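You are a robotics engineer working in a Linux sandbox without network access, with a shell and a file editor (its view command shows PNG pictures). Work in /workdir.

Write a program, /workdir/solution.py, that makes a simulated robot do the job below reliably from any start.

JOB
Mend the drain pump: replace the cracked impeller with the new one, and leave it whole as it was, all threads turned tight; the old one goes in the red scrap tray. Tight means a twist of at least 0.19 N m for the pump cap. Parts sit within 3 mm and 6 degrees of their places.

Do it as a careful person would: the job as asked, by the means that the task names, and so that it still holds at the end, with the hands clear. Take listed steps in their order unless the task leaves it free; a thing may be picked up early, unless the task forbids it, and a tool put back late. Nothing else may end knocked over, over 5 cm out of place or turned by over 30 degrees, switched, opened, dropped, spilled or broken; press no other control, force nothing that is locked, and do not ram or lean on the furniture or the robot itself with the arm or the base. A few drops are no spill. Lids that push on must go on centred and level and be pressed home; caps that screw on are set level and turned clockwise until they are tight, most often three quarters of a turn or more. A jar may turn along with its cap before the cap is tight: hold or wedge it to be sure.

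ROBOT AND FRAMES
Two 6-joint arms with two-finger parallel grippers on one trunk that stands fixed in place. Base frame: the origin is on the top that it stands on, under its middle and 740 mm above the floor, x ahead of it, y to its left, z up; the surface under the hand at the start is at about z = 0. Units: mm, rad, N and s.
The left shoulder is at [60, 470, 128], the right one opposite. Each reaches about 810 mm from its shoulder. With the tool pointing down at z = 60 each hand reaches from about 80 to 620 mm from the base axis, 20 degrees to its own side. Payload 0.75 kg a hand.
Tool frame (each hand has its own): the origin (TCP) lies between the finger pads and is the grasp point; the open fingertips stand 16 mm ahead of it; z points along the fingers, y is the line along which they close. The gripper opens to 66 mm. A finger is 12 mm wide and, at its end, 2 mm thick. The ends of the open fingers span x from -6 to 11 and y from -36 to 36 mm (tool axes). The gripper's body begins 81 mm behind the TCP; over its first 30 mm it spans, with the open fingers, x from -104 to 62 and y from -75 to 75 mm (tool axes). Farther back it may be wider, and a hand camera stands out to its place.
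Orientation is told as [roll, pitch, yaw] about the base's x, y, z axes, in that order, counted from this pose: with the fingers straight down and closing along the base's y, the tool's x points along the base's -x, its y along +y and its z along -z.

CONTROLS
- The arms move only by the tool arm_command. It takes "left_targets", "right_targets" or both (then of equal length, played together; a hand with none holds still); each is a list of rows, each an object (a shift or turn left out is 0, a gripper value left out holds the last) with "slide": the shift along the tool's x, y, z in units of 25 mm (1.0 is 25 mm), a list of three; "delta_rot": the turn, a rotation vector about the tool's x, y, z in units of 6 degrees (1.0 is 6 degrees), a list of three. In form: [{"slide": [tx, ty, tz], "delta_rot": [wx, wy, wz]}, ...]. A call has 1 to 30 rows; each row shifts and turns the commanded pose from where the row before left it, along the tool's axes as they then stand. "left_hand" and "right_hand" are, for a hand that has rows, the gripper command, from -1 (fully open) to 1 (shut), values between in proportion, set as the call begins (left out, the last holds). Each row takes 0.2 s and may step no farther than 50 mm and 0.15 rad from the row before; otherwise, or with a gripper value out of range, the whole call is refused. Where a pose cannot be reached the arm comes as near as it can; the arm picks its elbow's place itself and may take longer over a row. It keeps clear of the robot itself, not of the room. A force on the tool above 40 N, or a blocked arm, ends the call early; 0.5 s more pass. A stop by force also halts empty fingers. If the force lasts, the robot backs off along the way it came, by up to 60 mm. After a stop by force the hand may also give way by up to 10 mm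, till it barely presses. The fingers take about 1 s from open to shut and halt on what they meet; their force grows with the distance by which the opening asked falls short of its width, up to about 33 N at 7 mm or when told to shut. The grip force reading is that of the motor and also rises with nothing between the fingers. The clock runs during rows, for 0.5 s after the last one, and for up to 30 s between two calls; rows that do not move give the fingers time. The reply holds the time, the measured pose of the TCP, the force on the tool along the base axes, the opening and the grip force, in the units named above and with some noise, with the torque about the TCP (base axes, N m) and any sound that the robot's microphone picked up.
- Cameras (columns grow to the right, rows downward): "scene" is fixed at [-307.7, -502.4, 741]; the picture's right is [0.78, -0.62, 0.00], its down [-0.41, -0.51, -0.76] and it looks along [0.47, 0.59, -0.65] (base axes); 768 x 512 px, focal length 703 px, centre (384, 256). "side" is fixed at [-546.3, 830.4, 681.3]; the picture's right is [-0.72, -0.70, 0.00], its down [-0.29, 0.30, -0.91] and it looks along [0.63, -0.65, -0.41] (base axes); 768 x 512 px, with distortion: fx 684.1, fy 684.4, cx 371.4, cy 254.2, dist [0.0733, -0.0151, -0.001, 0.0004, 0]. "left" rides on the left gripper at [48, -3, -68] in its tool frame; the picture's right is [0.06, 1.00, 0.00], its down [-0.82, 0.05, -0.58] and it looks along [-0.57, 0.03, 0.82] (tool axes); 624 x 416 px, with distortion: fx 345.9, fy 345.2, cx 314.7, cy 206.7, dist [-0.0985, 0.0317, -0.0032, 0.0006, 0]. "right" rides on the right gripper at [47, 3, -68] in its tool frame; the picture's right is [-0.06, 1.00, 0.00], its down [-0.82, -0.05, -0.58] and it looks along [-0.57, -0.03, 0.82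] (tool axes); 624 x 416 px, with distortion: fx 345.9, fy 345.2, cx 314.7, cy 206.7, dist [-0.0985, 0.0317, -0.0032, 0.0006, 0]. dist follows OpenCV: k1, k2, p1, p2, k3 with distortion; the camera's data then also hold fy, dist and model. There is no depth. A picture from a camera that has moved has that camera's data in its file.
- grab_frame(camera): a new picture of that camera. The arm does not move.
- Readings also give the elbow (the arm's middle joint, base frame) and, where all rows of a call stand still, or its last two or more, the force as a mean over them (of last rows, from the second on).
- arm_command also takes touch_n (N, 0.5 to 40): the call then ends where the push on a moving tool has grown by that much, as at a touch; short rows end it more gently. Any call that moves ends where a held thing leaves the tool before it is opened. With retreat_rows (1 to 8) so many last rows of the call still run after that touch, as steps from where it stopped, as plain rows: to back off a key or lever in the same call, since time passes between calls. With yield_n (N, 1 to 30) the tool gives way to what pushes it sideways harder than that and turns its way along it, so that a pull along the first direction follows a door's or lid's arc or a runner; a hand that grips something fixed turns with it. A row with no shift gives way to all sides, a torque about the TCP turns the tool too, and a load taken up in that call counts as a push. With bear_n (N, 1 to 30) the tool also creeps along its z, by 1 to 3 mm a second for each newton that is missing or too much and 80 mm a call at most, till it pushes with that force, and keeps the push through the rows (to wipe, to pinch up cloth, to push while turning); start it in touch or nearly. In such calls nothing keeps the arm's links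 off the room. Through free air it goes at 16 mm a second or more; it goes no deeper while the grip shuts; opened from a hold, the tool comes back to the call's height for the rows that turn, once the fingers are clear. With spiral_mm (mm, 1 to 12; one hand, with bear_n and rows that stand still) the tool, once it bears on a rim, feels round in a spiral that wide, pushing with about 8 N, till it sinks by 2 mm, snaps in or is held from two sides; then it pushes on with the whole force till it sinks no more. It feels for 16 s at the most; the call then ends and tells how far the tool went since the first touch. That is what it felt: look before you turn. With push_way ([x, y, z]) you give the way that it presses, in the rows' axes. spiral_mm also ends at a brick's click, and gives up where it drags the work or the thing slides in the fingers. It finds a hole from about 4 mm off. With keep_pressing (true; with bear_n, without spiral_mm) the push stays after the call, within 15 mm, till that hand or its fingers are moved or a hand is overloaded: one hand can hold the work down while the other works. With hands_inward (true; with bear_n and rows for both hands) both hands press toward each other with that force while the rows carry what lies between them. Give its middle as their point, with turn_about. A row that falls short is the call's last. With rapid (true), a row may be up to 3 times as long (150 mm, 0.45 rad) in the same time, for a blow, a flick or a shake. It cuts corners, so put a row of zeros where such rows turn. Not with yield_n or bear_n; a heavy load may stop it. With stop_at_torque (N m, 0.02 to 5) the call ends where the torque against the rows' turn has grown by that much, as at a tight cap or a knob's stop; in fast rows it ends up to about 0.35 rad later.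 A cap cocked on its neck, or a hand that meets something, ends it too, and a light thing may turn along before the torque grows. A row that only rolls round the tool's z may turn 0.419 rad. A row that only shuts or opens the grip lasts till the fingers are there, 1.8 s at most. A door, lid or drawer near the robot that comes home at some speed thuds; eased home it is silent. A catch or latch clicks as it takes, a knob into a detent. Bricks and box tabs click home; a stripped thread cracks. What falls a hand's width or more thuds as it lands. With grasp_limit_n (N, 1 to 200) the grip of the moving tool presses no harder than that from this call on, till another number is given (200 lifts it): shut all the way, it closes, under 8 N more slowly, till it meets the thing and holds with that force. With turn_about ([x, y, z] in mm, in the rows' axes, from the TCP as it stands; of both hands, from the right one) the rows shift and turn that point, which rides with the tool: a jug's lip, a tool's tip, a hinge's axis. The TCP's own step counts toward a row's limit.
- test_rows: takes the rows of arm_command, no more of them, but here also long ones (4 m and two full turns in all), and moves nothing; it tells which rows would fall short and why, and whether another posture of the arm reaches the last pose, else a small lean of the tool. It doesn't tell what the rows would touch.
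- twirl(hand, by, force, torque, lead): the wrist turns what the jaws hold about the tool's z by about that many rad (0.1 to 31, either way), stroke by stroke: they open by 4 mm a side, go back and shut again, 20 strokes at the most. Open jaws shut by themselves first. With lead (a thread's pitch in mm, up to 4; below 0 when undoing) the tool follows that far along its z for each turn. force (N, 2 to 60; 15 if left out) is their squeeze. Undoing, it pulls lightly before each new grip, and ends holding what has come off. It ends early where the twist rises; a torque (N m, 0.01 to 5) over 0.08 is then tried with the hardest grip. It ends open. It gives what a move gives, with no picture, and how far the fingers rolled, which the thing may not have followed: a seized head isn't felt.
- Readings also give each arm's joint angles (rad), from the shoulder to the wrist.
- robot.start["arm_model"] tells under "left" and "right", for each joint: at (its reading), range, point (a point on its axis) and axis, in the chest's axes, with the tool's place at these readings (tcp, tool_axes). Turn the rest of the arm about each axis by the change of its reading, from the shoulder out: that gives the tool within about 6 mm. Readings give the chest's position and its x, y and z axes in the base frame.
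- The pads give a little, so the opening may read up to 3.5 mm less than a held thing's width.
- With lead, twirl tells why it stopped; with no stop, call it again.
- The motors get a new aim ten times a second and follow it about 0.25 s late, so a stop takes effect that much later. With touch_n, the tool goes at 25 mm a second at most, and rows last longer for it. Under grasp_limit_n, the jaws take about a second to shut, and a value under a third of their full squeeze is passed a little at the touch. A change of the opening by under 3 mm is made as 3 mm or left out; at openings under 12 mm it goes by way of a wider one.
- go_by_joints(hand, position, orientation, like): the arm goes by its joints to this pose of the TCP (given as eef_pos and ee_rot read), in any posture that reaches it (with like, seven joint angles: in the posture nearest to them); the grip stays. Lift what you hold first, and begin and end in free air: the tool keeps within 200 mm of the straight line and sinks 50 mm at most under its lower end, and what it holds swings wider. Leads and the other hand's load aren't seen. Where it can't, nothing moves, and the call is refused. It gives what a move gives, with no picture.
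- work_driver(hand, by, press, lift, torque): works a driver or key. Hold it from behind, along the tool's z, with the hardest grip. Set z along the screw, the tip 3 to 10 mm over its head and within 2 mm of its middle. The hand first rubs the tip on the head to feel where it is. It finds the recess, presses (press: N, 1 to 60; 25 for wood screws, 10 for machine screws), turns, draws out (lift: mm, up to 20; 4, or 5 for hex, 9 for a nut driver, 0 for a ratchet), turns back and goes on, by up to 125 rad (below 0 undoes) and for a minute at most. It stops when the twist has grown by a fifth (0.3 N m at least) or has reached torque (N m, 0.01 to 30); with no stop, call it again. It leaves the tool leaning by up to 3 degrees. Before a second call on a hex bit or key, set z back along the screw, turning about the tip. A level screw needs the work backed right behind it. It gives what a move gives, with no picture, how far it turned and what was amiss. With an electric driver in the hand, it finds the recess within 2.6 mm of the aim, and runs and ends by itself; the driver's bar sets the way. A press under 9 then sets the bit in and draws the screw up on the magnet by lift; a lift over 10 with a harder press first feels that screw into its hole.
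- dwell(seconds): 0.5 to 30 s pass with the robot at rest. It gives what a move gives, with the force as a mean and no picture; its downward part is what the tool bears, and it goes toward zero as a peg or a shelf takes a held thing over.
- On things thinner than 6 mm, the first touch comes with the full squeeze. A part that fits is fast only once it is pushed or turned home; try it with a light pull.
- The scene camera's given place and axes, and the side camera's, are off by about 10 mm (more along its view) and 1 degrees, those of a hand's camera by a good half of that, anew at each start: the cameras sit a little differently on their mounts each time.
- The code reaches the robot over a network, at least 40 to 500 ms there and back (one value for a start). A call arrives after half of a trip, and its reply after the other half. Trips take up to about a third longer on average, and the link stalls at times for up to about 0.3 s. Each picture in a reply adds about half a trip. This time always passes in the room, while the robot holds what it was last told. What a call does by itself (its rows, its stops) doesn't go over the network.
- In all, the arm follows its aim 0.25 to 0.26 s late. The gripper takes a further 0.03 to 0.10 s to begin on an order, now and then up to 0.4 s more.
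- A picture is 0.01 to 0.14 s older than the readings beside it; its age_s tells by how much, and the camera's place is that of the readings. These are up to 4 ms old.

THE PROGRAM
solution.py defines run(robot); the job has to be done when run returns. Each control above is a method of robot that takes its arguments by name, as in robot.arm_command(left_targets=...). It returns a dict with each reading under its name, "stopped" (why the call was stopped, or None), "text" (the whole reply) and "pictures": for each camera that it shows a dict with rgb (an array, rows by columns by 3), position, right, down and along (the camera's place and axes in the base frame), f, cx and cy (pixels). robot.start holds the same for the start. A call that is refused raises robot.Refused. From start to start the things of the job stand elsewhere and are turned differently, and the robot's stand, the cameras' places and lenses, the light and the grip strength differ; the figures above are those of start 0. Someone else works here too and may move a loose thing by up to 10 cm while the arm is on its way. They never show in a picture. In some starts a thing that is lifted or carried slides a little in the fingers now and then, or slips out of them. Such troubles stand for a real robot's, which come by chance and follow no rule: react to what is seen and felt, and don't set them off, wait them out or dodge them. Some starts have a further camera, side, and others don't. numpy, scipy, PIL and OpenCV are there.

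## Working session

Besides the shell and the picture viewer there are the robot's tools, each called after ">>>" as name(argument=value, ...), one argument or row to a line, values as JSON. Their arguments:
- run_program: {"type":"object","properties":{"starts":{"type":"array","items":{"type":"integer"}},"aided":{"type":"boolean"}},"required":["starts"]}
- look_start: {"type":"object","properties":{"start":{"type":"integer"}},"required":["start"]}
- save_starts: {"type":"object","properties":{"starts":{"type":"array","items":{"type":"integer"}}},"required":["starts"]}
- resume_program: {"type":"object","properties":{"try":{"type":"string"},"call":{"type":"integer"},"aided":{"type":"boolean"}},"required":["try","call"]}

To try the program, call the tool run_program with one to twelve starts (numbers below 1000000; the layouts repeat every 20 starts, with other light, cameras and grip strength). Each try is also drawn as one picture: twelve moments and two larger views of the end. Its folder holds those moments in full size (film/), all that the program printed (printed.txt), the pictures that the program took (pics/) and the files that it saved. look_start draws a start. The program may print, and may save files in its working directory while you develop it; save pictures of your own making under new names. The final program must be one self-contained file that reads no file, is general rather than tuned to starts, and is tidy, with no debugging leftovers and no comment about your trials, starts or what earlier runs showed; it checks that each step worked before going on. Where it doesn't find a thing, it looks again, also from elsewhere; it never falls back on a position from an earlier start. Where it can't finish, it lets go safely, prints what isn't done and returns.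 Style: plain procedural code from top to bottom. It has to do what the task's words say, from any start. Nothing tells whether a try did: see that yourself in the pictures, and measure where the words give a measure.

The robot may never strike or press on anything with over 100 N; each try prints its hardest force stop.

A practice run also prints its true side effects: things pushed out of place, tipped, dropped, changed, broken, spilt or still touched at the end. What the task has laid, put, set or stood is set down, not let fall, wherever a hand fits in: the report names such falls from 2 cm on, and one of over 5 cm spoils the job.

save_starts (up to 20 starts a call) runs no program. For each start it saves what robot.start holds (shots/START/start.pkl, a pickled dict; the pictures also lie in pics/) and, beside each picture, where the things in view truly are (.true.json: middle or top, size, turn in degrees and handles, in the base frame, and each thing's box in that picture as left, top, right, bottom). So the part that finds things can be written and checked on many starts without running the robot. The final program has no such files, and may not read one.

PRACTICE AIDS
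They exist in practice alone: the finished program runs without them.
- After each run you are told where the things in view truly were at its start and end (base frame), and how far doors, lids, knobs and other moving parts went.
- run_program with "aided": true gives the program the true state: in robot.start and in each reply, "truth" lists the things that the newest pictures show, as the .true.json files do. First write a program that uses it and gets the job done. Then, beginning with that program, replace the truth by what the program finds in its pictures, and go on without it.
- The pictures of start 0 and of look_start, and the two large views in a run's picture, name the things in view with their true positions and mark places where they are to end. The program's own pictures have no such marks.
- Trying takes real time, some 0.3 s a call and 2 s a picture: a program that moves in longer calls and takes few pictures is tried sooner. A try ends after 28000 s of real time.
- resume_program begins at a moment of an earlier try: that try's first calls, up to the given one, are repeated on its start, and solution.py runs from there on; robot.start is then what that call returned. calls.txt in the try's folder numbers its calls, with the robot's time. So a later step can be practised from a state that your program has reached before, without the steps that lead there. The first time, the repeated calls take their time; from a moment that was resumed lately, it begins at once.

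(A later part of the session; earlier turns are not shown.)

```bash
cd /workdir; mkdir -p w; cat > w/mont.py <<'E'
import sys,cv2,numpy as np
def mont(files,cols,out,scale=1.0,labels=None):
    ims=[]
    for i,f in enumerate(files):
        im=cv2.imread(f) if isinstance(f,str) else f.copy()
        if scale!=1: im=cv2.resize(im,None,fx=scale,fy=scale,interpolation=cv2.INTER_AREA if scale<1 else cv2.INTER_CUBIC)
        lab=labels[i] if labels else (f[-34:] if isinstance(f,str) else str(i))
        cv2.putText(im,lab,(4,14),cv2.FONT_HERSHEY_SIMPLEX,0.45,(0,255,255),1)
        ims.append(im)
    h=max(i.shape[0] for i in ims); w=max(i.shape[1] for i in ims)
    rows=(len(ims)+cols-1)//cols
    M=np.zeros((rows*h,cols*w,3),np.uint8)
    for k,im in enumerate(ims):
        r,c=divmod(k,cols); M[r*h:r*h+im.shape[0],c*w:c*w+im.shape[1]]=im
    cv2.imwrite(out,M)
if __name__=='__main__':
    mont(sys.argv[4:],int(sys.argv[2]),sys.argv[1],float(sys.argv[3]))
E
python3 w/mont.py w/m1.png 3 0.8 shots/{1,2,3,4,5,6,7,8,9}/pics/000_scene.png;python3 w/mont.py w/m2.png 3 0.8 shots/{10,11,12,13,14,15,17,18,19}/pics/000_scene.png
```

```text
(no output)
```

View /workdir/w/m1.png

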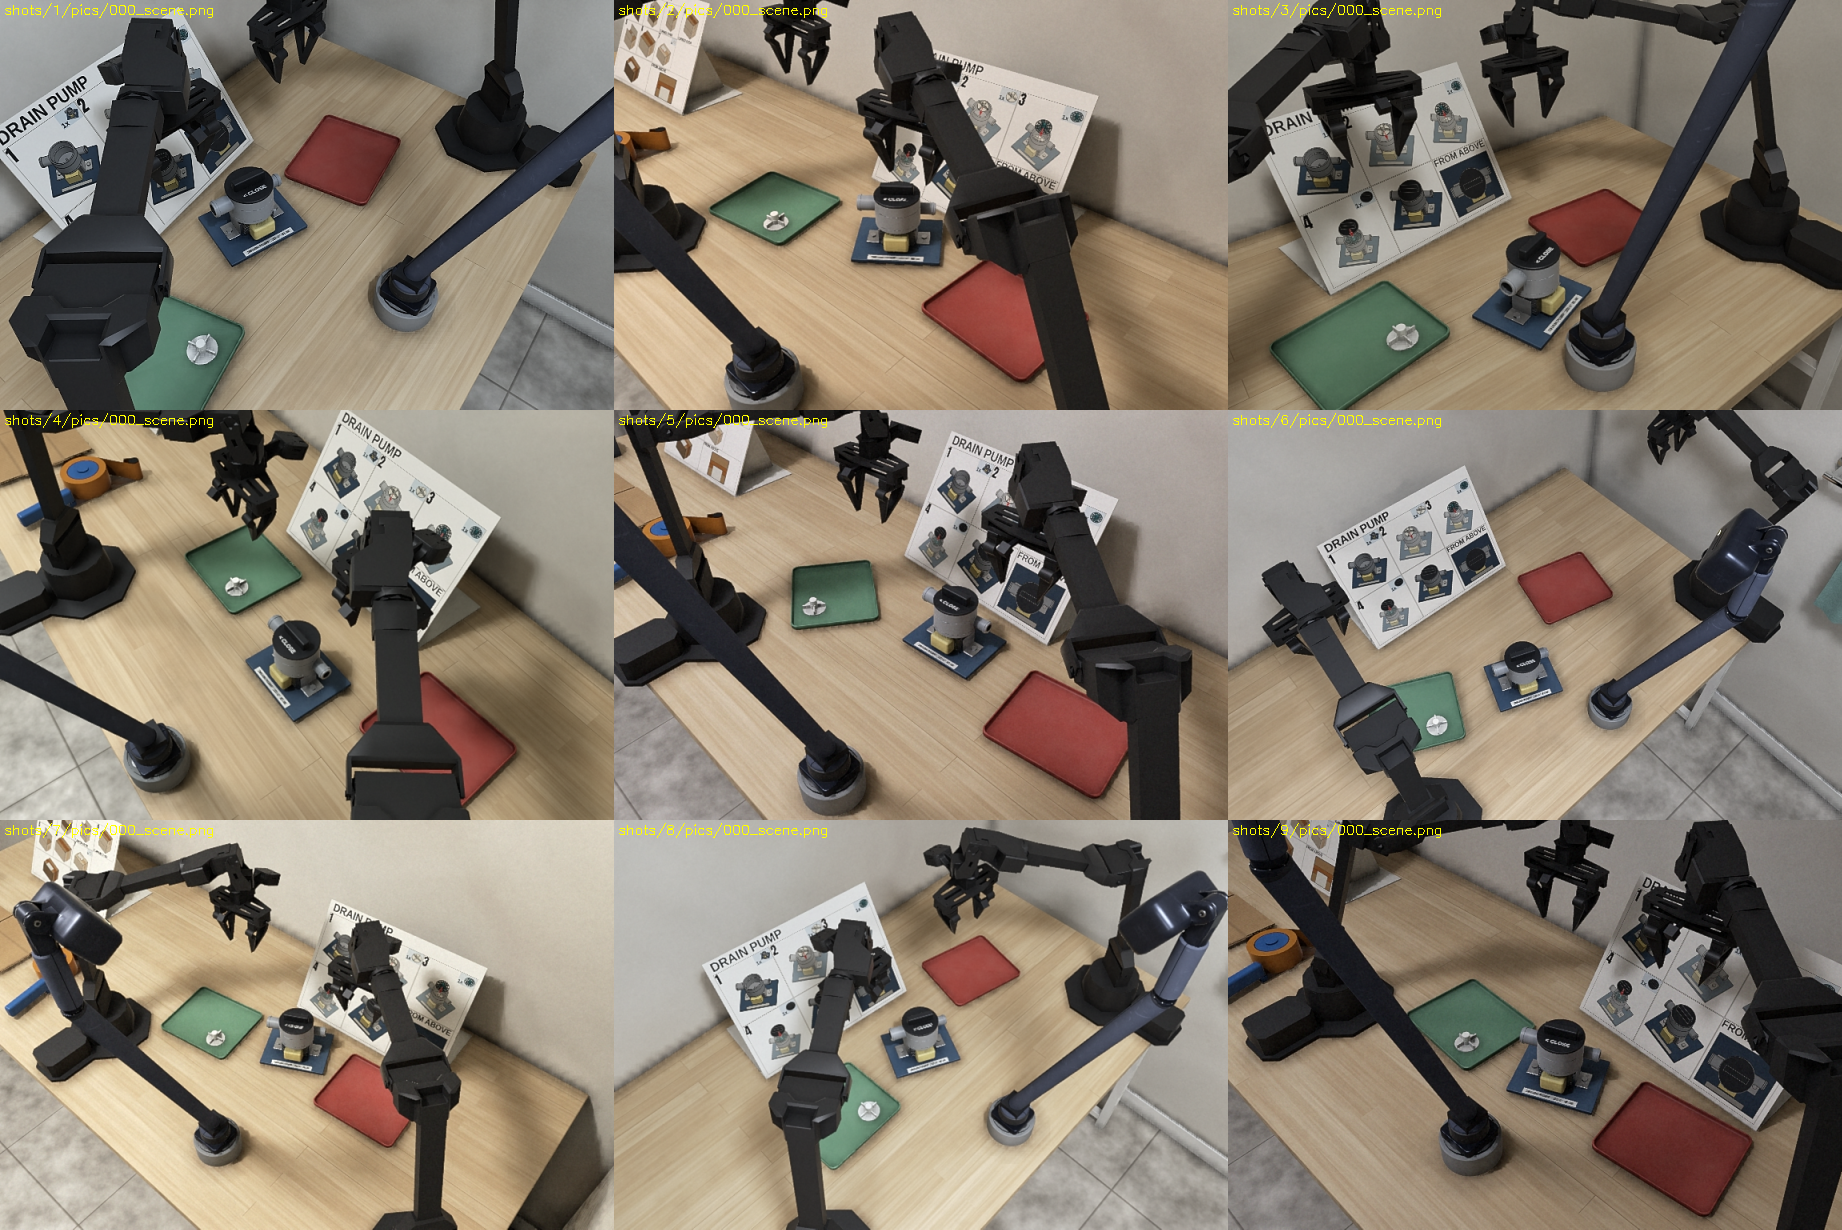

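View /workdir/w/m2.png

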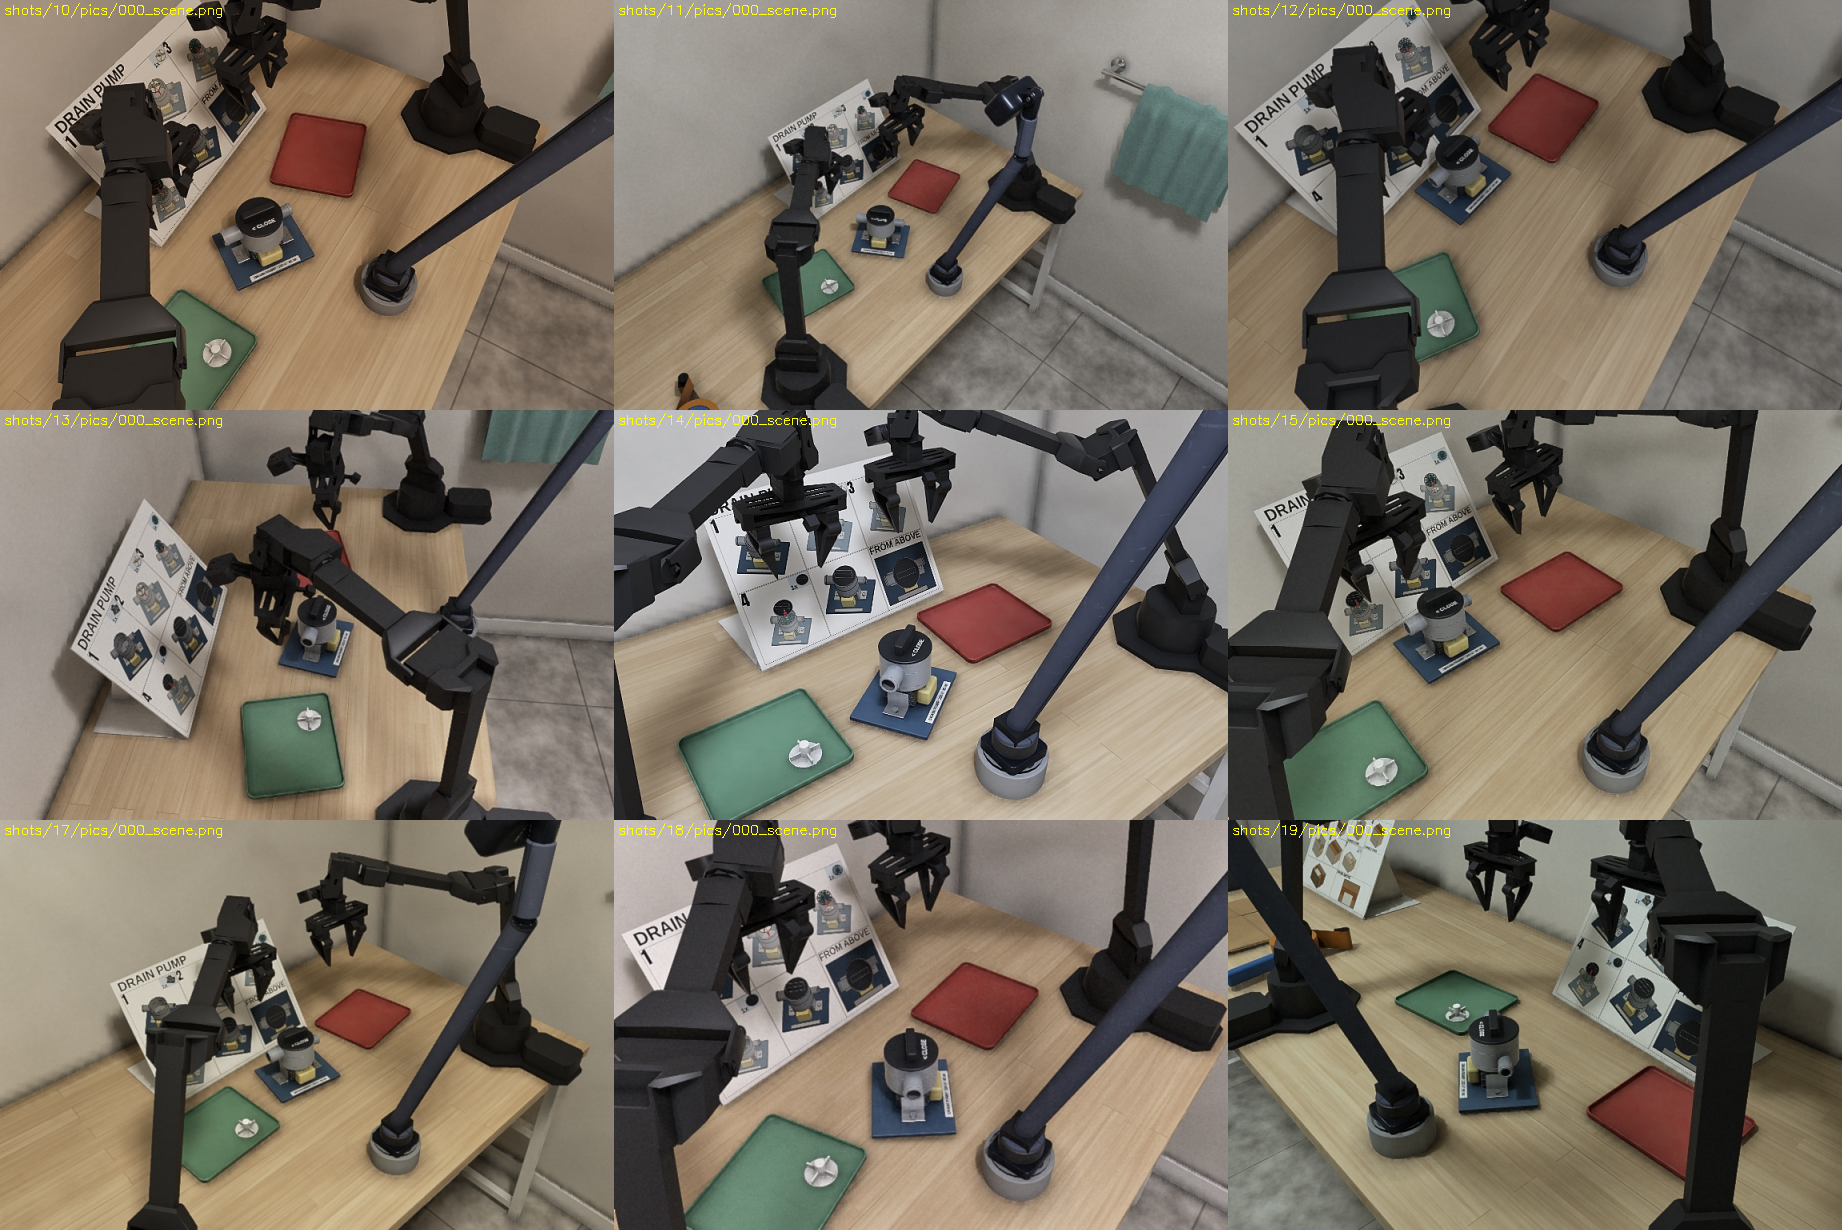

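```bash
cd /workdir; python3 - <<'E'
import cv2,sys
sys.path.insert(0,'w')
from mont import mont
def crop(f,x0,y0,x1,y1,s):
    im=cv2.imread(f)[y0:y1,x0:x1]; return cv2.resize(im,None,fx=s,fy=s,interpolation=cv2.INTER_CUBIC)
a=crop('shots/14/pics/000_scene.png',270,250,450,420,4)
b=crop('shots/18/pics/000_scene.png',290,240,470,410,4)
c=crop('shots/18/pics/000_scene.png',215,395,305,480,8)
d=crop('shots/10/pics/000_scene.png',226,398,316,483,8)
mont([a,b,c,d],2,'w/m1.png')
E
python3 w/mont.py w/m2.png 3 1.0 shots/{1,2,3,7,9,16}/pics/000_left.png shots/{9,11,15}/pics/000_right.png
```

```text
(no output)
```

View /workdir/w/m1.png

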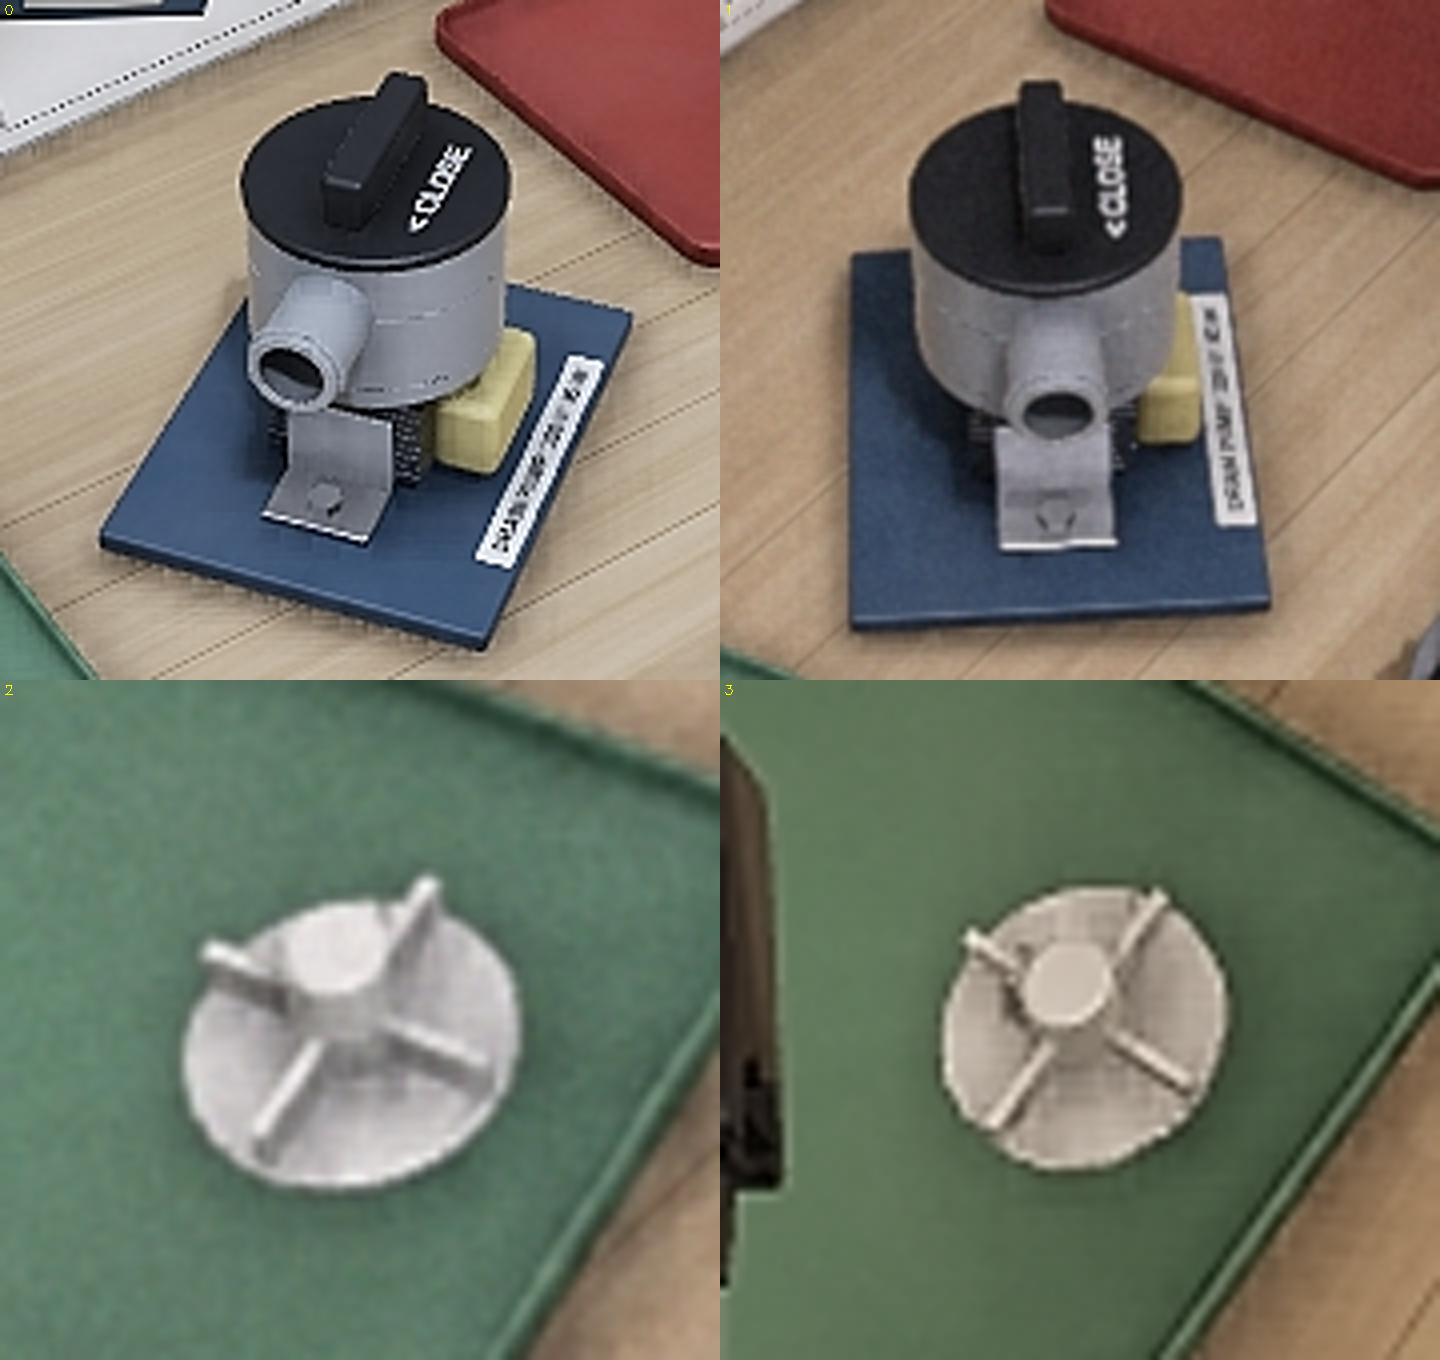

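View /workdir/w/m2.png

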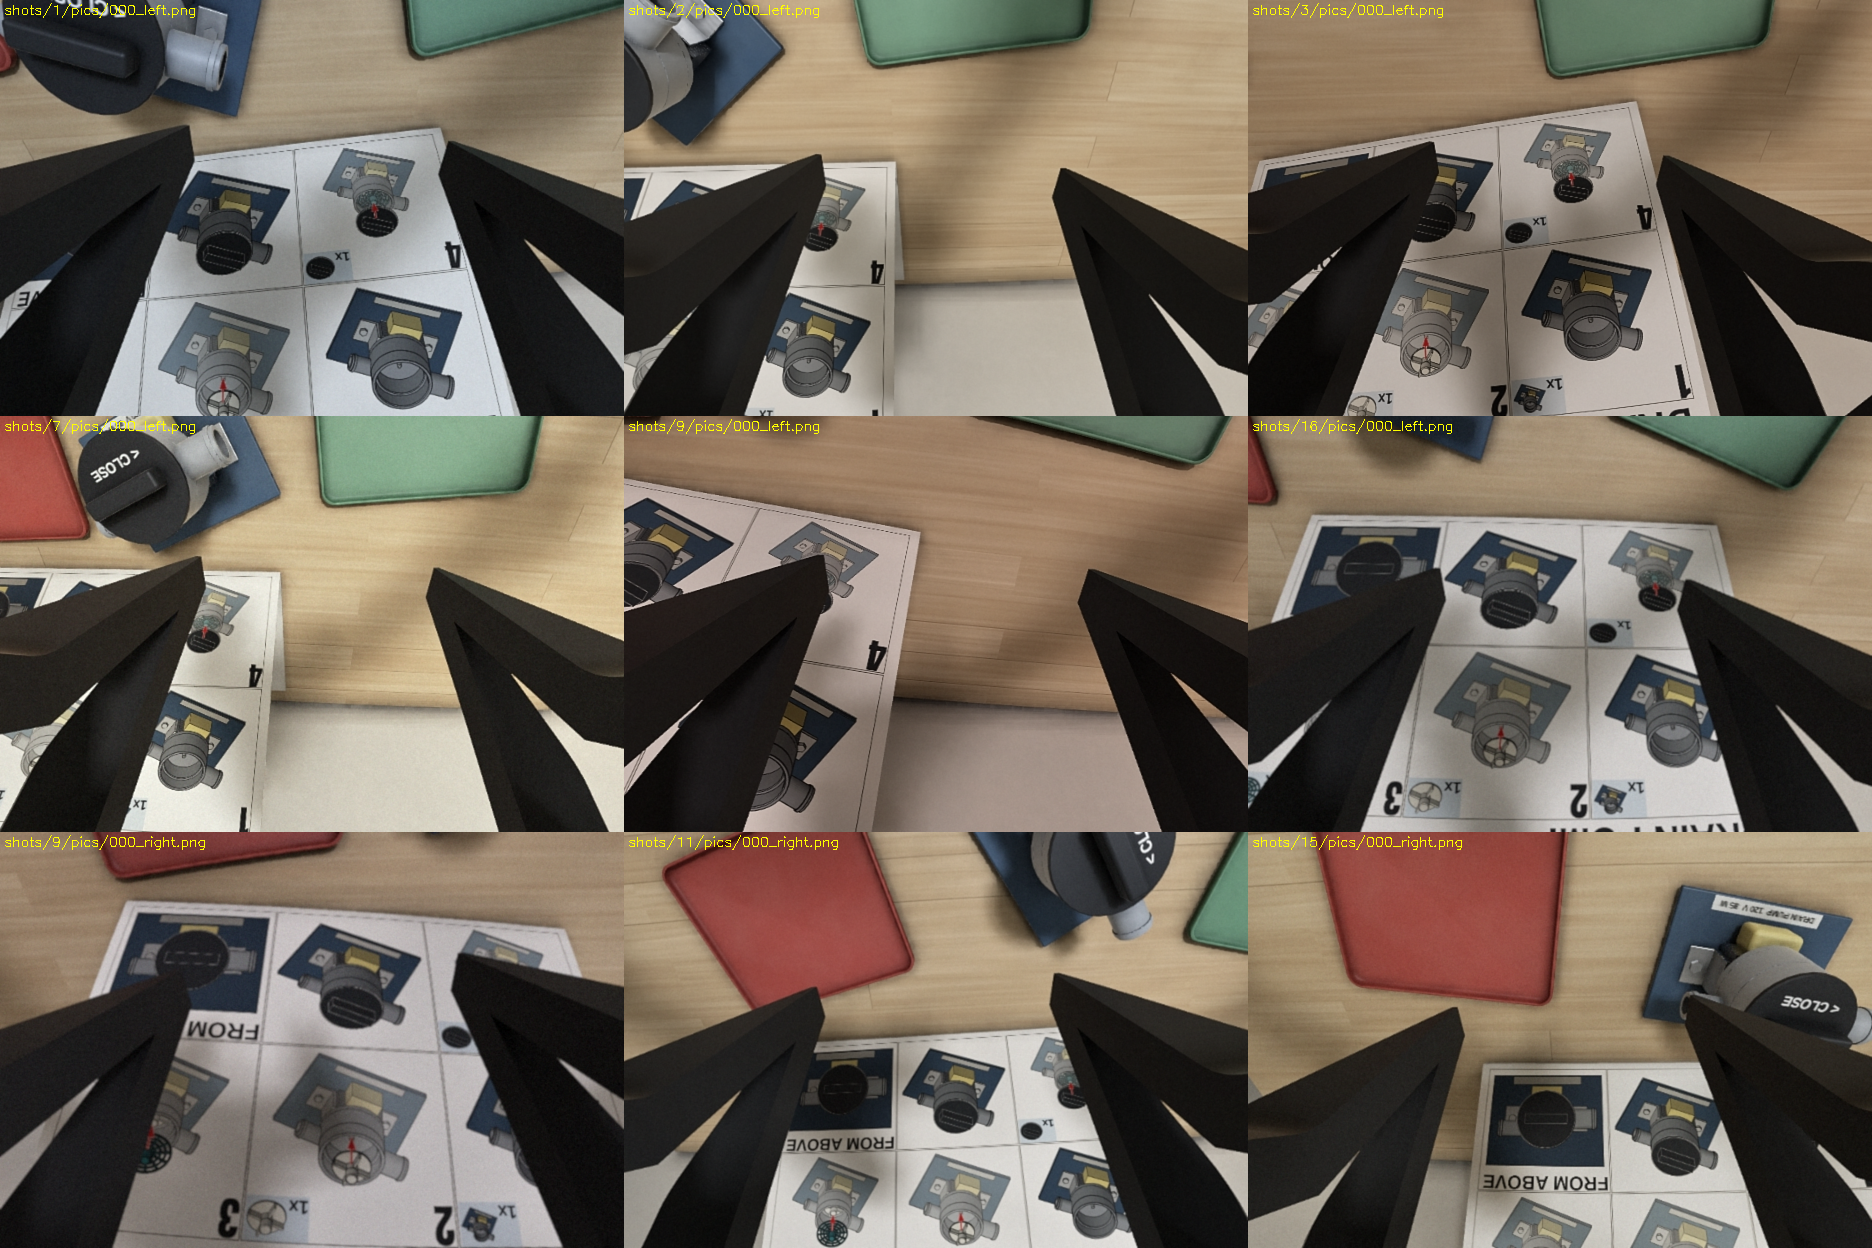

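```bash
cd /workdir; cat > w/xlib.py <<'E'
import numpy as np, cv2, pickle, time
from scipy.spatial.transform import Rotation as Rot
np.set_printoptions(precision=2, suppress=True, linewidth=200)
R0=np.diag([-1.,1.,-1.])
S={}
LOG=[]
def rpy2R(r): return Rot.from_euler('xyz',r).as_matrix()@R0
def R2rpy(R): return Rot.from_matrix(R@R0).as_euler('xyz')
def down(yaw_deg,roll=0,pitch=0): return rpy2R(np.radians([roll,pitch,yaw_deg]))
def pose(h,r=None):
    r=r or S['r']; return np.array(r[h+'_eef_pos'],float), rpy2R(r[h+'_ee_rot'])
def init(robot):
    S['robot']=robot; S['r']=robot.start; LOG.clear(); LOG.append(('start',{},robot.start))
    S['cmd']={h:pose(h) for h in ('left','right')}
def show(h,tag=''):
    r=S['r']
    print(f"[{len(LOG)-1}] {tag} t={r['t']} {h} p={r[h+'_eef_pos']} rot={np.degrees(r[h+'_ee_rot'])} F={r[h+'_wrist_force']} T={r[h+'_ft_torque']} op={r[h+'_opening']} gf={r[h+'_grip_force']} j={r[h+'_joint angles']} stop={r['stopped']} pics={list(r.get('pictures',{}))}")
def call(name,**kw):
    r=getattr(S['robot'],name)(**kw)
    LOG.append((name,kw,r))
    if 'left_eef_pos' in r: S['r']=r
    return r
def rows_between(p0,Ra,p1,Rb,step=20,astep=0.12,n=None):
    rv=Rot.from_matrix(Ra.T@Rb).as_rotvec()
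    n=n or int(max(1,np.ceil(np.linalg.norm(p1-p0)/step),np.ceil(np.linalg.norm(rv)/astep)))
    rows=[];R=Ra
    for i in range(n):
        rows.append({'slide':list(map(float,R.T@(p1-p0)/n/25)),'delta_rot':list(map(float,np.degrees(rv/n)/6))})
        R=R@Rot.from_rotvec(rv/n).as_matrix()
    return rows
def go(h,p,R,frm='meas',tag='',step=20,astep=0.12,still=0,**kw):
    p=np.array(p,float)
    p0,Ra=pose(h) if frm=='meas' else S['cmd'][h]
    rows=rows_between(p0,Ra,p,R,step,astep)+[{}]*still
    for i in range(0,len(rows),30):
        r=call('arm_command',**{h+'_targets':rows[i:i+30]},**kw)
        if r['stopped']: break
    S['cmd'][h]=(p,R)
    q,Q=pose(h)
    show(h,tag+f' err={q-p} {np.degrees(Rot.from_matrix(Q@R.T).as_rotvec())}')
    return r
def grip(h,mm,n=1,**kw):
    r=call('arm_command',**{h+'_targets':[{}]*n,h+'_hand':float(1-2*mm/66)},**kw); show(h,f'grip {mm}'); return r
def snap(c): return call('grab_frame',camera=c)
def truth(r=None):
    r=r or S['r']
    t=r.get('truth'); 
    return t
def save():
    pickle.dump(LOG,open('log.pkl','wb'))
E
cat > w/e1.py <<'E'
def run(robot):
    init(robot)
    try:
        print(robot.start.keys()); print(robot.start['truth'])
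        print([m for m in dir(robot) if not m.startswith('_')])
        h='left'
        r=go('right',[250,-300,260],down(30),tag='park')
        print(r['text']); print(r.keys())
        r=go(h,[255,39,260],down(-66),tag='above')
        print(r['text'])
        r=call('arm_command',left_targets=[{}]); show(h,'still')
        r=call('arm_command',left_targets=[{}]); show(h,'still')
        r=snap('left'); print(r['text'], r.keys())
        go(h,[255,39,200],down(-66),tag='lower'); snap('left')
        go(h,[255,39,165],down(-66),tag='lower'); snap('left')
        for k in range(4):
            r=call('arm_command',left_targets=[{'slide':[0.04,0,0]}]); show(h,'1mm')
        for k in range(4):
            r=call('arm_command',left_targets=[{'slide':[0,0.04,0]}]); show(h,'1mm y')
        for k in range(4):
            r=call('arm_command',left_targets=[{'slide':[0,0,-0.04]}]); show(h,'1mm up')
        grip(h,30); snap('left')
        grip(h,0); snap('left'); snap('scene'); snap('side')
    finally:
        save()
E
cat w/xlib.py w/e1.py > solution.py
```

```text
(no output)
```

>>> run_program(
  starts=[0],
  aided=true,
)

```text
start 0: the program ran to its end; ended at 23 s after 27 calls; force stops 0; side effects: none; picture: runs/002_start0/film.png
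truly, at the start (base frame, mm): drain pump middle [255.0, 39.0, 54.0], turned -66.0 degrees; new impeller middle [204.0, 296.0, 17.0], turned -108.0 degrees; pump cap middle [255.0, 39.0, 115.0], turned -66.0 degrees; pump scrap top [258.0, -250.0, 4.0], turned -70.0 degrees; pump leaflet middle [509.0, 132.0, 133.0], turned -95.0 degrees; red scrap tray middle [258.0, -250.0, 6.0], turned -70.0 degrees; green spares tray middle [258.0, 325.0, 6.0], turned -108.0 degrees
truly, at the end (base frame, mm): drain pump middle [255.0, 39.0, 54.0], turned -66.0 degrees; new impeller middle [204.0, 296.0, 17.0], turned -108.0 degrees; pump cap middle [255.0, 39.0, 115.0], turned -66.0 degrees; pump scrap top [258.0, -250.0, 4.0], turned -70.0 degrees; red scrap tray middle [258.0, -250.0, 6.0], turned -70.0 degrees; pump leaflet middle [509.0, 132.0, 133.0], turned -95.0 degrees; green spares tray middle [258.0, 325.0, 6.0], turned -108.0 degrees
 0.     0.   -66.18] F=[6.3, -12.2, 2.6] T=[0.14, 0.1, -0.04] op=66.1 gf=0.0 j=[1.147, 0.4, 0.0, 1.229, 0.0, 1.513, -0.01] stop=None pics=[]
[12] 1mm t=12.5 left p=[253.5, 41.4, 164.5] rot=[  0.    -0.11 -66.18] F=[4.8, -11.5, 0.7] T=[0.17, 0.11, -0.01] op=66.1 gf=0.0 j=[1.147, 0.396, 0.0, 1.234, 0.0, 1.511, -0.01] stop=None pics=[]
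[13] 1mm t=13.3 left p=[253.1, 42.2, 164.0] rot=[  0.    -0.11 -66.18] F=[5.3, -11.7, 1.6] T=[0.15, 0.1, -0.03] op=66.1 gf=0.0 j=[1.147, 0.393, 0.0, 1.241, 0.0, 1.508, -0.01] stop=None pics=[]
[14] 1mm y t=14.1 left p=[252.9, 42.5, 164.7] rot=[  0.    -0.17 -66.29] F=[3.3, -8.2, 1.2] T=[0.01, 0.06, 0.04] op=66.1 gf=0.0 j=[1.147, 0.389, 0.0, 1.243, 0.0, 1.506, -0.01] stop=None pics=[]
[15] 1mm y t=14.9 left p=[252.9, 42.6, 164.8] rot=[  0.    -0.17 -66.18] F=[2.6, -6.4, -0.9] T=[-0.05, 0.0, 0.0] op=66.1 gf=0.0 j=[1.147, 0.389, 0.0, 1.243, 0.0, 1.506, -0.01] stop=None pics=[]
[16] 1mm y t=15.8 left p=[253.7, 42.8, 164.9] rot=[  0.    -0.17 -66.18] F=[4.8, -10.5, 2.4] T=[0.21, 0.07, 0.0] op=66.1 gf=0.2 j=[1.145, 0.389, 0.0, 1.243, 0.0, 1.506, -0.012] stop=None pics=[]
[17] 1mm y t=16.6 left p=[255.2, 43.5, 165.0] rot=[  0.    -0.17 -66.29] F=[2.6, -5.9, -0.4] T=[0.05, 0.02, 0.02] op=66.1 gf=0.1 j=[1.141, 0.389, 0.0, 1.243, 0.0, 1.506, -0.016] stop=None pics=[]
[18] 1mm up t=17.4 left p=[255.4, 43.6, 165.1] rot=[  0.    -0.17 -66.18] F=[3.1, -7.7, 0.1] T=[0.09, 0.08, 0.02] op=66.1 gf=0.1 j=[1.141, 0.387, 0.0, 1.243, 0.0, 1.506, -0.016] stop=None pics=[]
[19] 1mm up t=18.2 left p=[255.3, 44.0, 165.3] rot=[  0.    -0.11 -66.18] F=[-0.1, -2.6, -2.3] T=[-0.17, -0.04, 0.03] op=66.1 gf=0.1 j=[1.141, 0.387, 0.0, 1.243, 0.0, 1.508, -0.016] stop=None pics=[]
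[20] 1mm up t=19.0 left p=[255.2, 44.2, 165.7] rot=[  0.    -0.11 -66.18] F=[0.4, -2.7, -2.1] T=[-0.19, -0.07, 0.01] op=66.1 gf=0.0 j=[1.141, 0.387, 0.0, 1.243, 0.0, 1.51, -0.016] stop=None pics=[]
[21] 1mm up t=19.9 left p=[255.1, 44.7, 165.9] rot=[  0.     0.   -66.23] F=[1.2, -2.5, -3.0] T=[-0.16, -0.07, 0.0] op=66.1 gf=0.1 j=[1.141, 0.387, 0.0, 1.243, 0.0, 1.513, -0.016] stop=None pics=[]
[22] grip 30 t=21.1 left p=[254.8, 44.9, 166.7] rot=[  0.     0.   -66.23] F=[-0.2, -1.6, -3.2] T=[-0.11, -0.03, 0.02] op=30.1 gf=0.1 j=[1.141, 0.387, 0.0, 1.241, 0.0, 1.515, -0.016] stop=None pics=[]
[24] grip 0 t=22.5 left p=[254.9, 44.8, 167.2] rot=[  0.     0.   -66.23] F=[1.3, -0.8, -3.3] T=[-0.14, -0.05, -0.01] op=0.0 gf=25.8 j=[1.141, 0.386, 0.0, 1.239, 0.0, 1.515, -0.016] stop=None pics=[]
```

```bash
cd /workdir; ls -R runs/002_start0; cat runs/002_start0/printed.txt | head -80; cat runs/002_start0/calls.txt | cut -c1-200 | head
```

```text
runs/002_start0:
calls.txt
film
film.png
log.pkl
pics
printed.txt
solution.py

runs/002_start0/film:
00_0s.png
01_5s.png
02_5s.png
03_11s.png
04_11s.png
05_17s.png
06_17s.png
07_22s.png
08_22s.png
09_23s.png
10_23s.png
11_23s.png

runs/002_start0/pics:
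000_left.json
000_left.png
000_right.json
000_right.png
000_scene.json
000_scene.png
000_side.json
000_side.png
006_left.json
006_left.png
008_left.json
008_left.png
010_left.json
010_left.png
026_left.json
026_left.png
029_left.json
029_left.png
030_scene.json
030_scene.png
031_side.json
031_side.png
dict_keys(['stopped', 'text', 't', 'left_eef_pos', 'left_ee_rot', 'left_wrist_force', 'left_ft_torque', 'left_opening', 'left_grip_force', 'left_joint angles', 'left_elbow', 'right_eef_pos', 'right_ee_rot', 'right_wrist_force', 'right_ft_torque', 'right_opening', 'right_grip_force', 'right_joint angles', 'right_elbow', 'chest position', 'chest axes', 'truth', 'pictures', 'arm_model'])
[{'name': 'drain pump', 'centre': [255.0, 39.0, 54.0], 'size': [160.0, 130.0, 108.0], 'yaw': -66.0, 'tilt': 0, 'foot_top_z': [0.0, 108.0]}, {'name': 'new impeller', 'centre': [204.0, 296.0, 17.0], 'size': [48.0, 48.0, 26.0], 'yaw': -108.0, 'tilt': 0, 'foot_top_z': [4.0, 30.0]}, {'name': 'pump cap', 'centre': [255.0, 39.0, 115.0], 'size': [84.0, 84.0, 34.0], 'yaw': -66.0, 'tilt': 0, 'foot_top_z': [98.0, 132.0], 'handles': [[255.0, 39.0, 123.0]]}, {'name': 'pump scrap', 'top': [258.0, -250.0, 4.0], 'size': [204.0, 174.0], 'yaw': -70.0}, {'name': 'pump leaflet', 'centre': [509.0, 132.0, 133.0], 'size': [420.0, 193.0, 265.0], 'yaw': -95.0, 'tilt': 0, 'foot_top_z': [0.0, 265.0]}, {'name': 'red scrap tray', 'centre': [258.0, -250.0, 6.0], 'size': [210.0, 180.0, 12.0], 'yaw': -70.0, 'tilt': 0, 'foot_top_z': [0.0, 12.0]}, {'name': 'green spares tray', 'centre': [258.0, 325.0, 6.0], 'size': [210.0, 180.0, 12.0], 'yaw': -108.0, 'tilt': 0, 'foot_top_z': [0.0, 12.0]}]
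['Refused', 'start']
[1] park err=[0.8 0.7 0.1] [ 0.55 -0.15 -0.38] t=2.9 right p=[250.8, -299.3, 260.1] rot=[ 0.4  -0.4  29.62] F=[3.4, 3.6, 3.3] T=[0.11, -0.17, -0.01] op=66.1 gf=0.0 j=[0.724, -0.34, 0.0, 1.815, 0.007, 1.66, 0.208] stop=None pics=[]
t: 2.9
left_eef_pos: [318.0, 153.4, 248.5]
left_ee_rot: [0.014, 0.009, -0.004]
left_wrist_force: [-0.9, 2.1, -1.0]
left_ft_torque: [-0.13, -0.06, -0.03]
left_opening: 66.1
left_grip_force: 0.1
left_joint angles: [0.887, 0.185, 0.0, 1.265, 0.0, 1.709, 0.883]
left_elbow: [132.0, 382.0, 412.0]
right_eef_pos: [250.8, -299.3, 260.1]
right_ee_rot: [0.007, -0.007, 0.517]
right_wrist_force: [3.4, 3.6, 3.3]
right_ft_torque: [0.11, -0.17, -0.01]
right_opening: 66.1
right_grip_force: 0.0
right_joint angles: [0.724, -0.34, 0.0, 1.815, 0.007, 1.66, 0.208]
right_elbow: [27.1, -499.0, 431.0]
right joints allow a turn about the tool's z of: [2.793, -3.142]
chest position: [0.2, 0.2, 127.9]
chest axes: [[1.0, 0.0, 0.0], [0.0, 1.0, 0.0], [0.0, 0.0, 1.0]]
dict_keys(['stopped', 'text', 't', 'left_eef_pos', 'left_ee_rot', 'left_wrist_force', 'left_ft_torque', 'left_opening', 'left_grip_force', 'left_joint angles', 'left_elbow', 'right_eef_pos', 'right_ee_rot', 'right_wrist_force', 'right_ft_torque', 'right_opening', 'right_grip_force', 'right_joint angles', 'right_elbow', "right joints allow a turn about the tool's z of", 'chest position', 'chest axes', 'truth', 'pictures'])
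[2] above err=[0.1 1.5 1.7] [-0.08 -0.1   0.51] t=5.5 left p=[255.1, 40.5, 261.7] rot=[  0.06  -0.11 -65.49] F=[-5.3, 10.4, -5.6] T=[-0.13, -0.08, -0.02] op=66.1 gf=0.0 j=[1.145, 0.456, 0.0, 0.812, -0.002, 1.874, 0.0] stop=None pics=[]
t: 5.5
left_eef_pos: [255.1, 40.5, 261.7]
left_ee_rot: [0.001, -0.002, -1.143]
left_wrist_force: [-5.3, 10.4, -5.6]
left_ft_torque: [-0.13, -0.08, -0.02]
left_opening: 66.1
left_grip_force: 0.0
left_joint angles: [1.145, 0.456, 0.0, 0.812, -0.002, 1.874, 0.0]
left_elbow: [136.0, 301.0, 371.0]
right_eef_pos: [250.1, -299.9, 259.8]
right_ee_rot: [0.007, -0.004, 0.519]
right_wrist_force: [3.5, 3.4, 1.4]
right_ft_torque: [0.14, -0.2, 0.02]
right_opening: 66.1
right_grip_force: 0.0
right_joint angles: [0.724, -0.342, 0.0, 1.815, 0.007, 1.663, 0.206]
right_elbow: [27.1, -499.0, 431.0]
left joints allow a turn about the tool's z of: [2.967, -2.967]
chest position: [0.2, 0.2, 127.9]
chest axes: [[1.0, 0.0, 0.0], [0.0, 1.0, 0.0], [0.0, 0.0, 1.0]]
[3] still t=6.3 left p=[255.2, 40.2, 261.4] rot=[  0.11  -0.11 -65.72] F=[-4.4, 9.6, -5.9] T=[-0.06, -0.03, 0.02] op=66.1 gf=0.1 j=[1.145, 0.456, 0.0, 0.81, -0.002, 1.874, -0.003] stop=None pics=[]
[4] still t=7.1 left p=[255.3, 40.1, 261.4] rot=[  0.11  -0.11 -65.72] F=[-4.4, 8.3, -5.7] T=[-0.03, -0.06, 0.02] op=66.1 gf=0.0 j=[1.145, 0.457, 0.0, 0.81, -0.002, 1.874, -0.003] stop=None pics=[]
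taken dict_keys(['stopped', 'text', 'taken', 'truth', 'pictures'])
[6] lower err=[ 1.  -2.2 -8.2] [ 1.25  0.43 -0.18] t=8.7 left p=[256.0, 36.8, 191.8] rot=[  0.11   1.32 -66.18] F=[5.7, -12.6, 2.7] T=[0.19, 0.0, 0.02] op=66.1 gf=0.0 j=[1.147, 0.436, 0.0, 1.079, -0.002, 1.651, -0.01] stop=None pics=[]
[8] lower err=[-0.5  0.2 -0.7] [ 0.    0.   -0.18] t=9.9 left p=[254.5, 39.2, 164.3] rot=[  0.     0.   -66.18] F=[5.5, -11.6, 2.1] T=[0.11, 0.11, -0.03] op=66.1 gf=0.1 j=[1.147, 0.407, 0.0, 1.218, 0.0, 1.518, -0.01] stop=None pics=[]
[10] 1mm t=10.9 left p=[254.4, 39.3, 164.4] rot=[  0.     0.   -66.18] F=[5.0, -10.8, 0.6] T=[0.16, 0.1, 0.0] op=66.1 gf=0.1 j=[1.147, 0.405, 0.0, 1.218, 0.0, 1.517, -0.01] stop=None pics=[]
[11] 1mm t=11.7 left p=[253.9, 40.3, 164.2] rot=[  0.     0.   -66.18] F=[6.3, -12.2, 2.6] T=[0.14, 0.1, -0.04] op=66.1 gf=0.0 j=[1.147, 0.4, 0.0, 1.229, 0.0, 1.513, -0.01] stop=None pics=[]
[12] 1mm t=12.5 left p=[253.5, 41.4, 164.5] rot=[  0.    -0.11 -66.18] F=[4.8, -11.5, 0.7] T=[0.17, 0.11, -0.01] op=66.1 gf=0.0 j=[1.147, 0.396, 0.0, 1.234, 0.0, 1.511, -0.01] stop=None pics=[]
[13] 1mm t=13.3 left p=[253.1, 42.2, 164.0] rot=[  0.    -0.11 -66.18] F=[5.3, -11.7, 1.6] T=[0.15, 0.1, -0.03] op=66.1 gf=0.0 j=[1.147, 0.393, 0.0, 1.241, 0.0, 1.508, -0.01] stop=None pics=[]
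[14] 1mm y t=14.1 left p=[252.9, 42.5, 164.7] rot=[  0.    -0.17 -66.29] F=[3.3, -8.2, 1.2] T=[0.01, 0.06, 0.04] op=66.1 gf=0.0 j=[1.147, 0.389, 0.0, 1.243, 0.0, 1.506, -0.01] stop=None pics=[]
[15] 1mm y t=14.9 left p=[252.9, 42.6, 164.8] rot=[  0.    -0.17 -66.18] F=[2.6, -6.4, -0.9] T=[-0.05, 0.0, 0.0] op=66.1 gf=0.0 j=[1.147, 0.389, 0.0, 1.243, 0.0, 1.506, -0.01] stop=None pics=[]
[16] 1mm y t=15.8 left p=[253.7, 42.8, 164.9] rot=[  0.    -0.17 -66.18] F=[4.8, -10.5, 2.4] T=[0.21, 0.07, 0.0] op=66.1 gf=0.2 j=[1.145, 0.389, 0.0, 1.243, 0.0, 1.506, -0.012] stop=None pics=[]
[17] 1mm y t=16.6 left p=[255.2, 43.5, 165.0] rot=[  0.    -0.17 -66.29] F=[2.6, -5.9, -0.4] T=[0.05, 0.02, 0.02] op=66.1 gf=0.1 j=[1.141, 0.389, 0.0, 1.243, 0.0, 1.506, -0.016] stop=None pics=[]
[18] 1mm up t=17.4 left p=[255.4, 43.6, 165.1] rot=[  0.    -0.17 -66.18] F=[3.1, -7.7, 0.1] T=[0.09, 0.08, 0.02] op=66.1 gf=0.1 j=[1.141, 0.387, 0.0, 1.243, 0.0, 1.506, -0.016] stop=None pics=[]
[19] 1mm up t=18.2 left p=[255.3, 44.0, 165.3] rot=[  0.    -0.11 -66.18] F=[-0.1, -2.6, -2.3] T=[-0.17, -0.04, 0.03] op=66.1 gf=0.1 j=[1.141, 0.387, 0.0, 1.243, 0.0, 1.508, -0.016] stop=None pics=[]
[20] 1mm up t=19.0 left p=[255.2, 44.2, 165.7] rot=[  0.    -0.11 -66.18] F=[0.4, -2.7, -2.1] T=[-0.19, -0.07, 0.01] op=66.1 gf=0.0 j=[1.141, 0.387, 0.0, 1.243, 0.0, 1.51, -0.016] stop=None pics=[]
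[21] 1mm up t=19.9 left p=[255.1, 44.7, 165.9] rot=[  0.     0.   -66.23] F=[1.2, -2.5, -3.0] T=[-0.16, -0.07, 0.0] op=66.1 gf=0.1 j=[1.141, 0.387, 0.0, 1.243, 0.0, 1.513, -0.016] stop=None pics=[]
[22] grip 30 t=21.1 left p=[254.8, 44.9, 166.7] rot=[  0.     0.   -66.23] F=[-0.2, -1.6, -3.2] T=[-0.11, -0.03, 0.02] op=30.1 gf=0.1 j=[1.141, 0.387, 0.0, 1.241, 0.0, 1.515, -0.016] stop=None pics=[]
[24] grip 0 t=22.5 left p=[254.9, 44.8, 167.2] rot=[  0.     0.   -66.23] F=[1.3, -0.8, -3.3] T=[-0.14, -0.05, -0.01] op=0.0 gf=25.8 j=[1.141, 0.386, 0.0, 1.239, 0.0, 1.515, -0.016] stop=None pics=[]
1 2.9 s arm_command
2 5.5 s arm_command
3 6.3 s arm_command
4 7.1 s arm_command
5 7.2 s grab_frame
6 8.7 s arm_command
7 8.8 s grab_frame
8 9.9 s arm_command
9 10.0 s grab_frame
10 10.9 s arm_command
```

```bash
cd /workdir; python3 w/mont.py w/m1.png 3 1.0 runs/002_start0/pics/{006,008,010,026,029}_left.png runs/002_start0/pics/031_side.png
```

```text
(no output)
```

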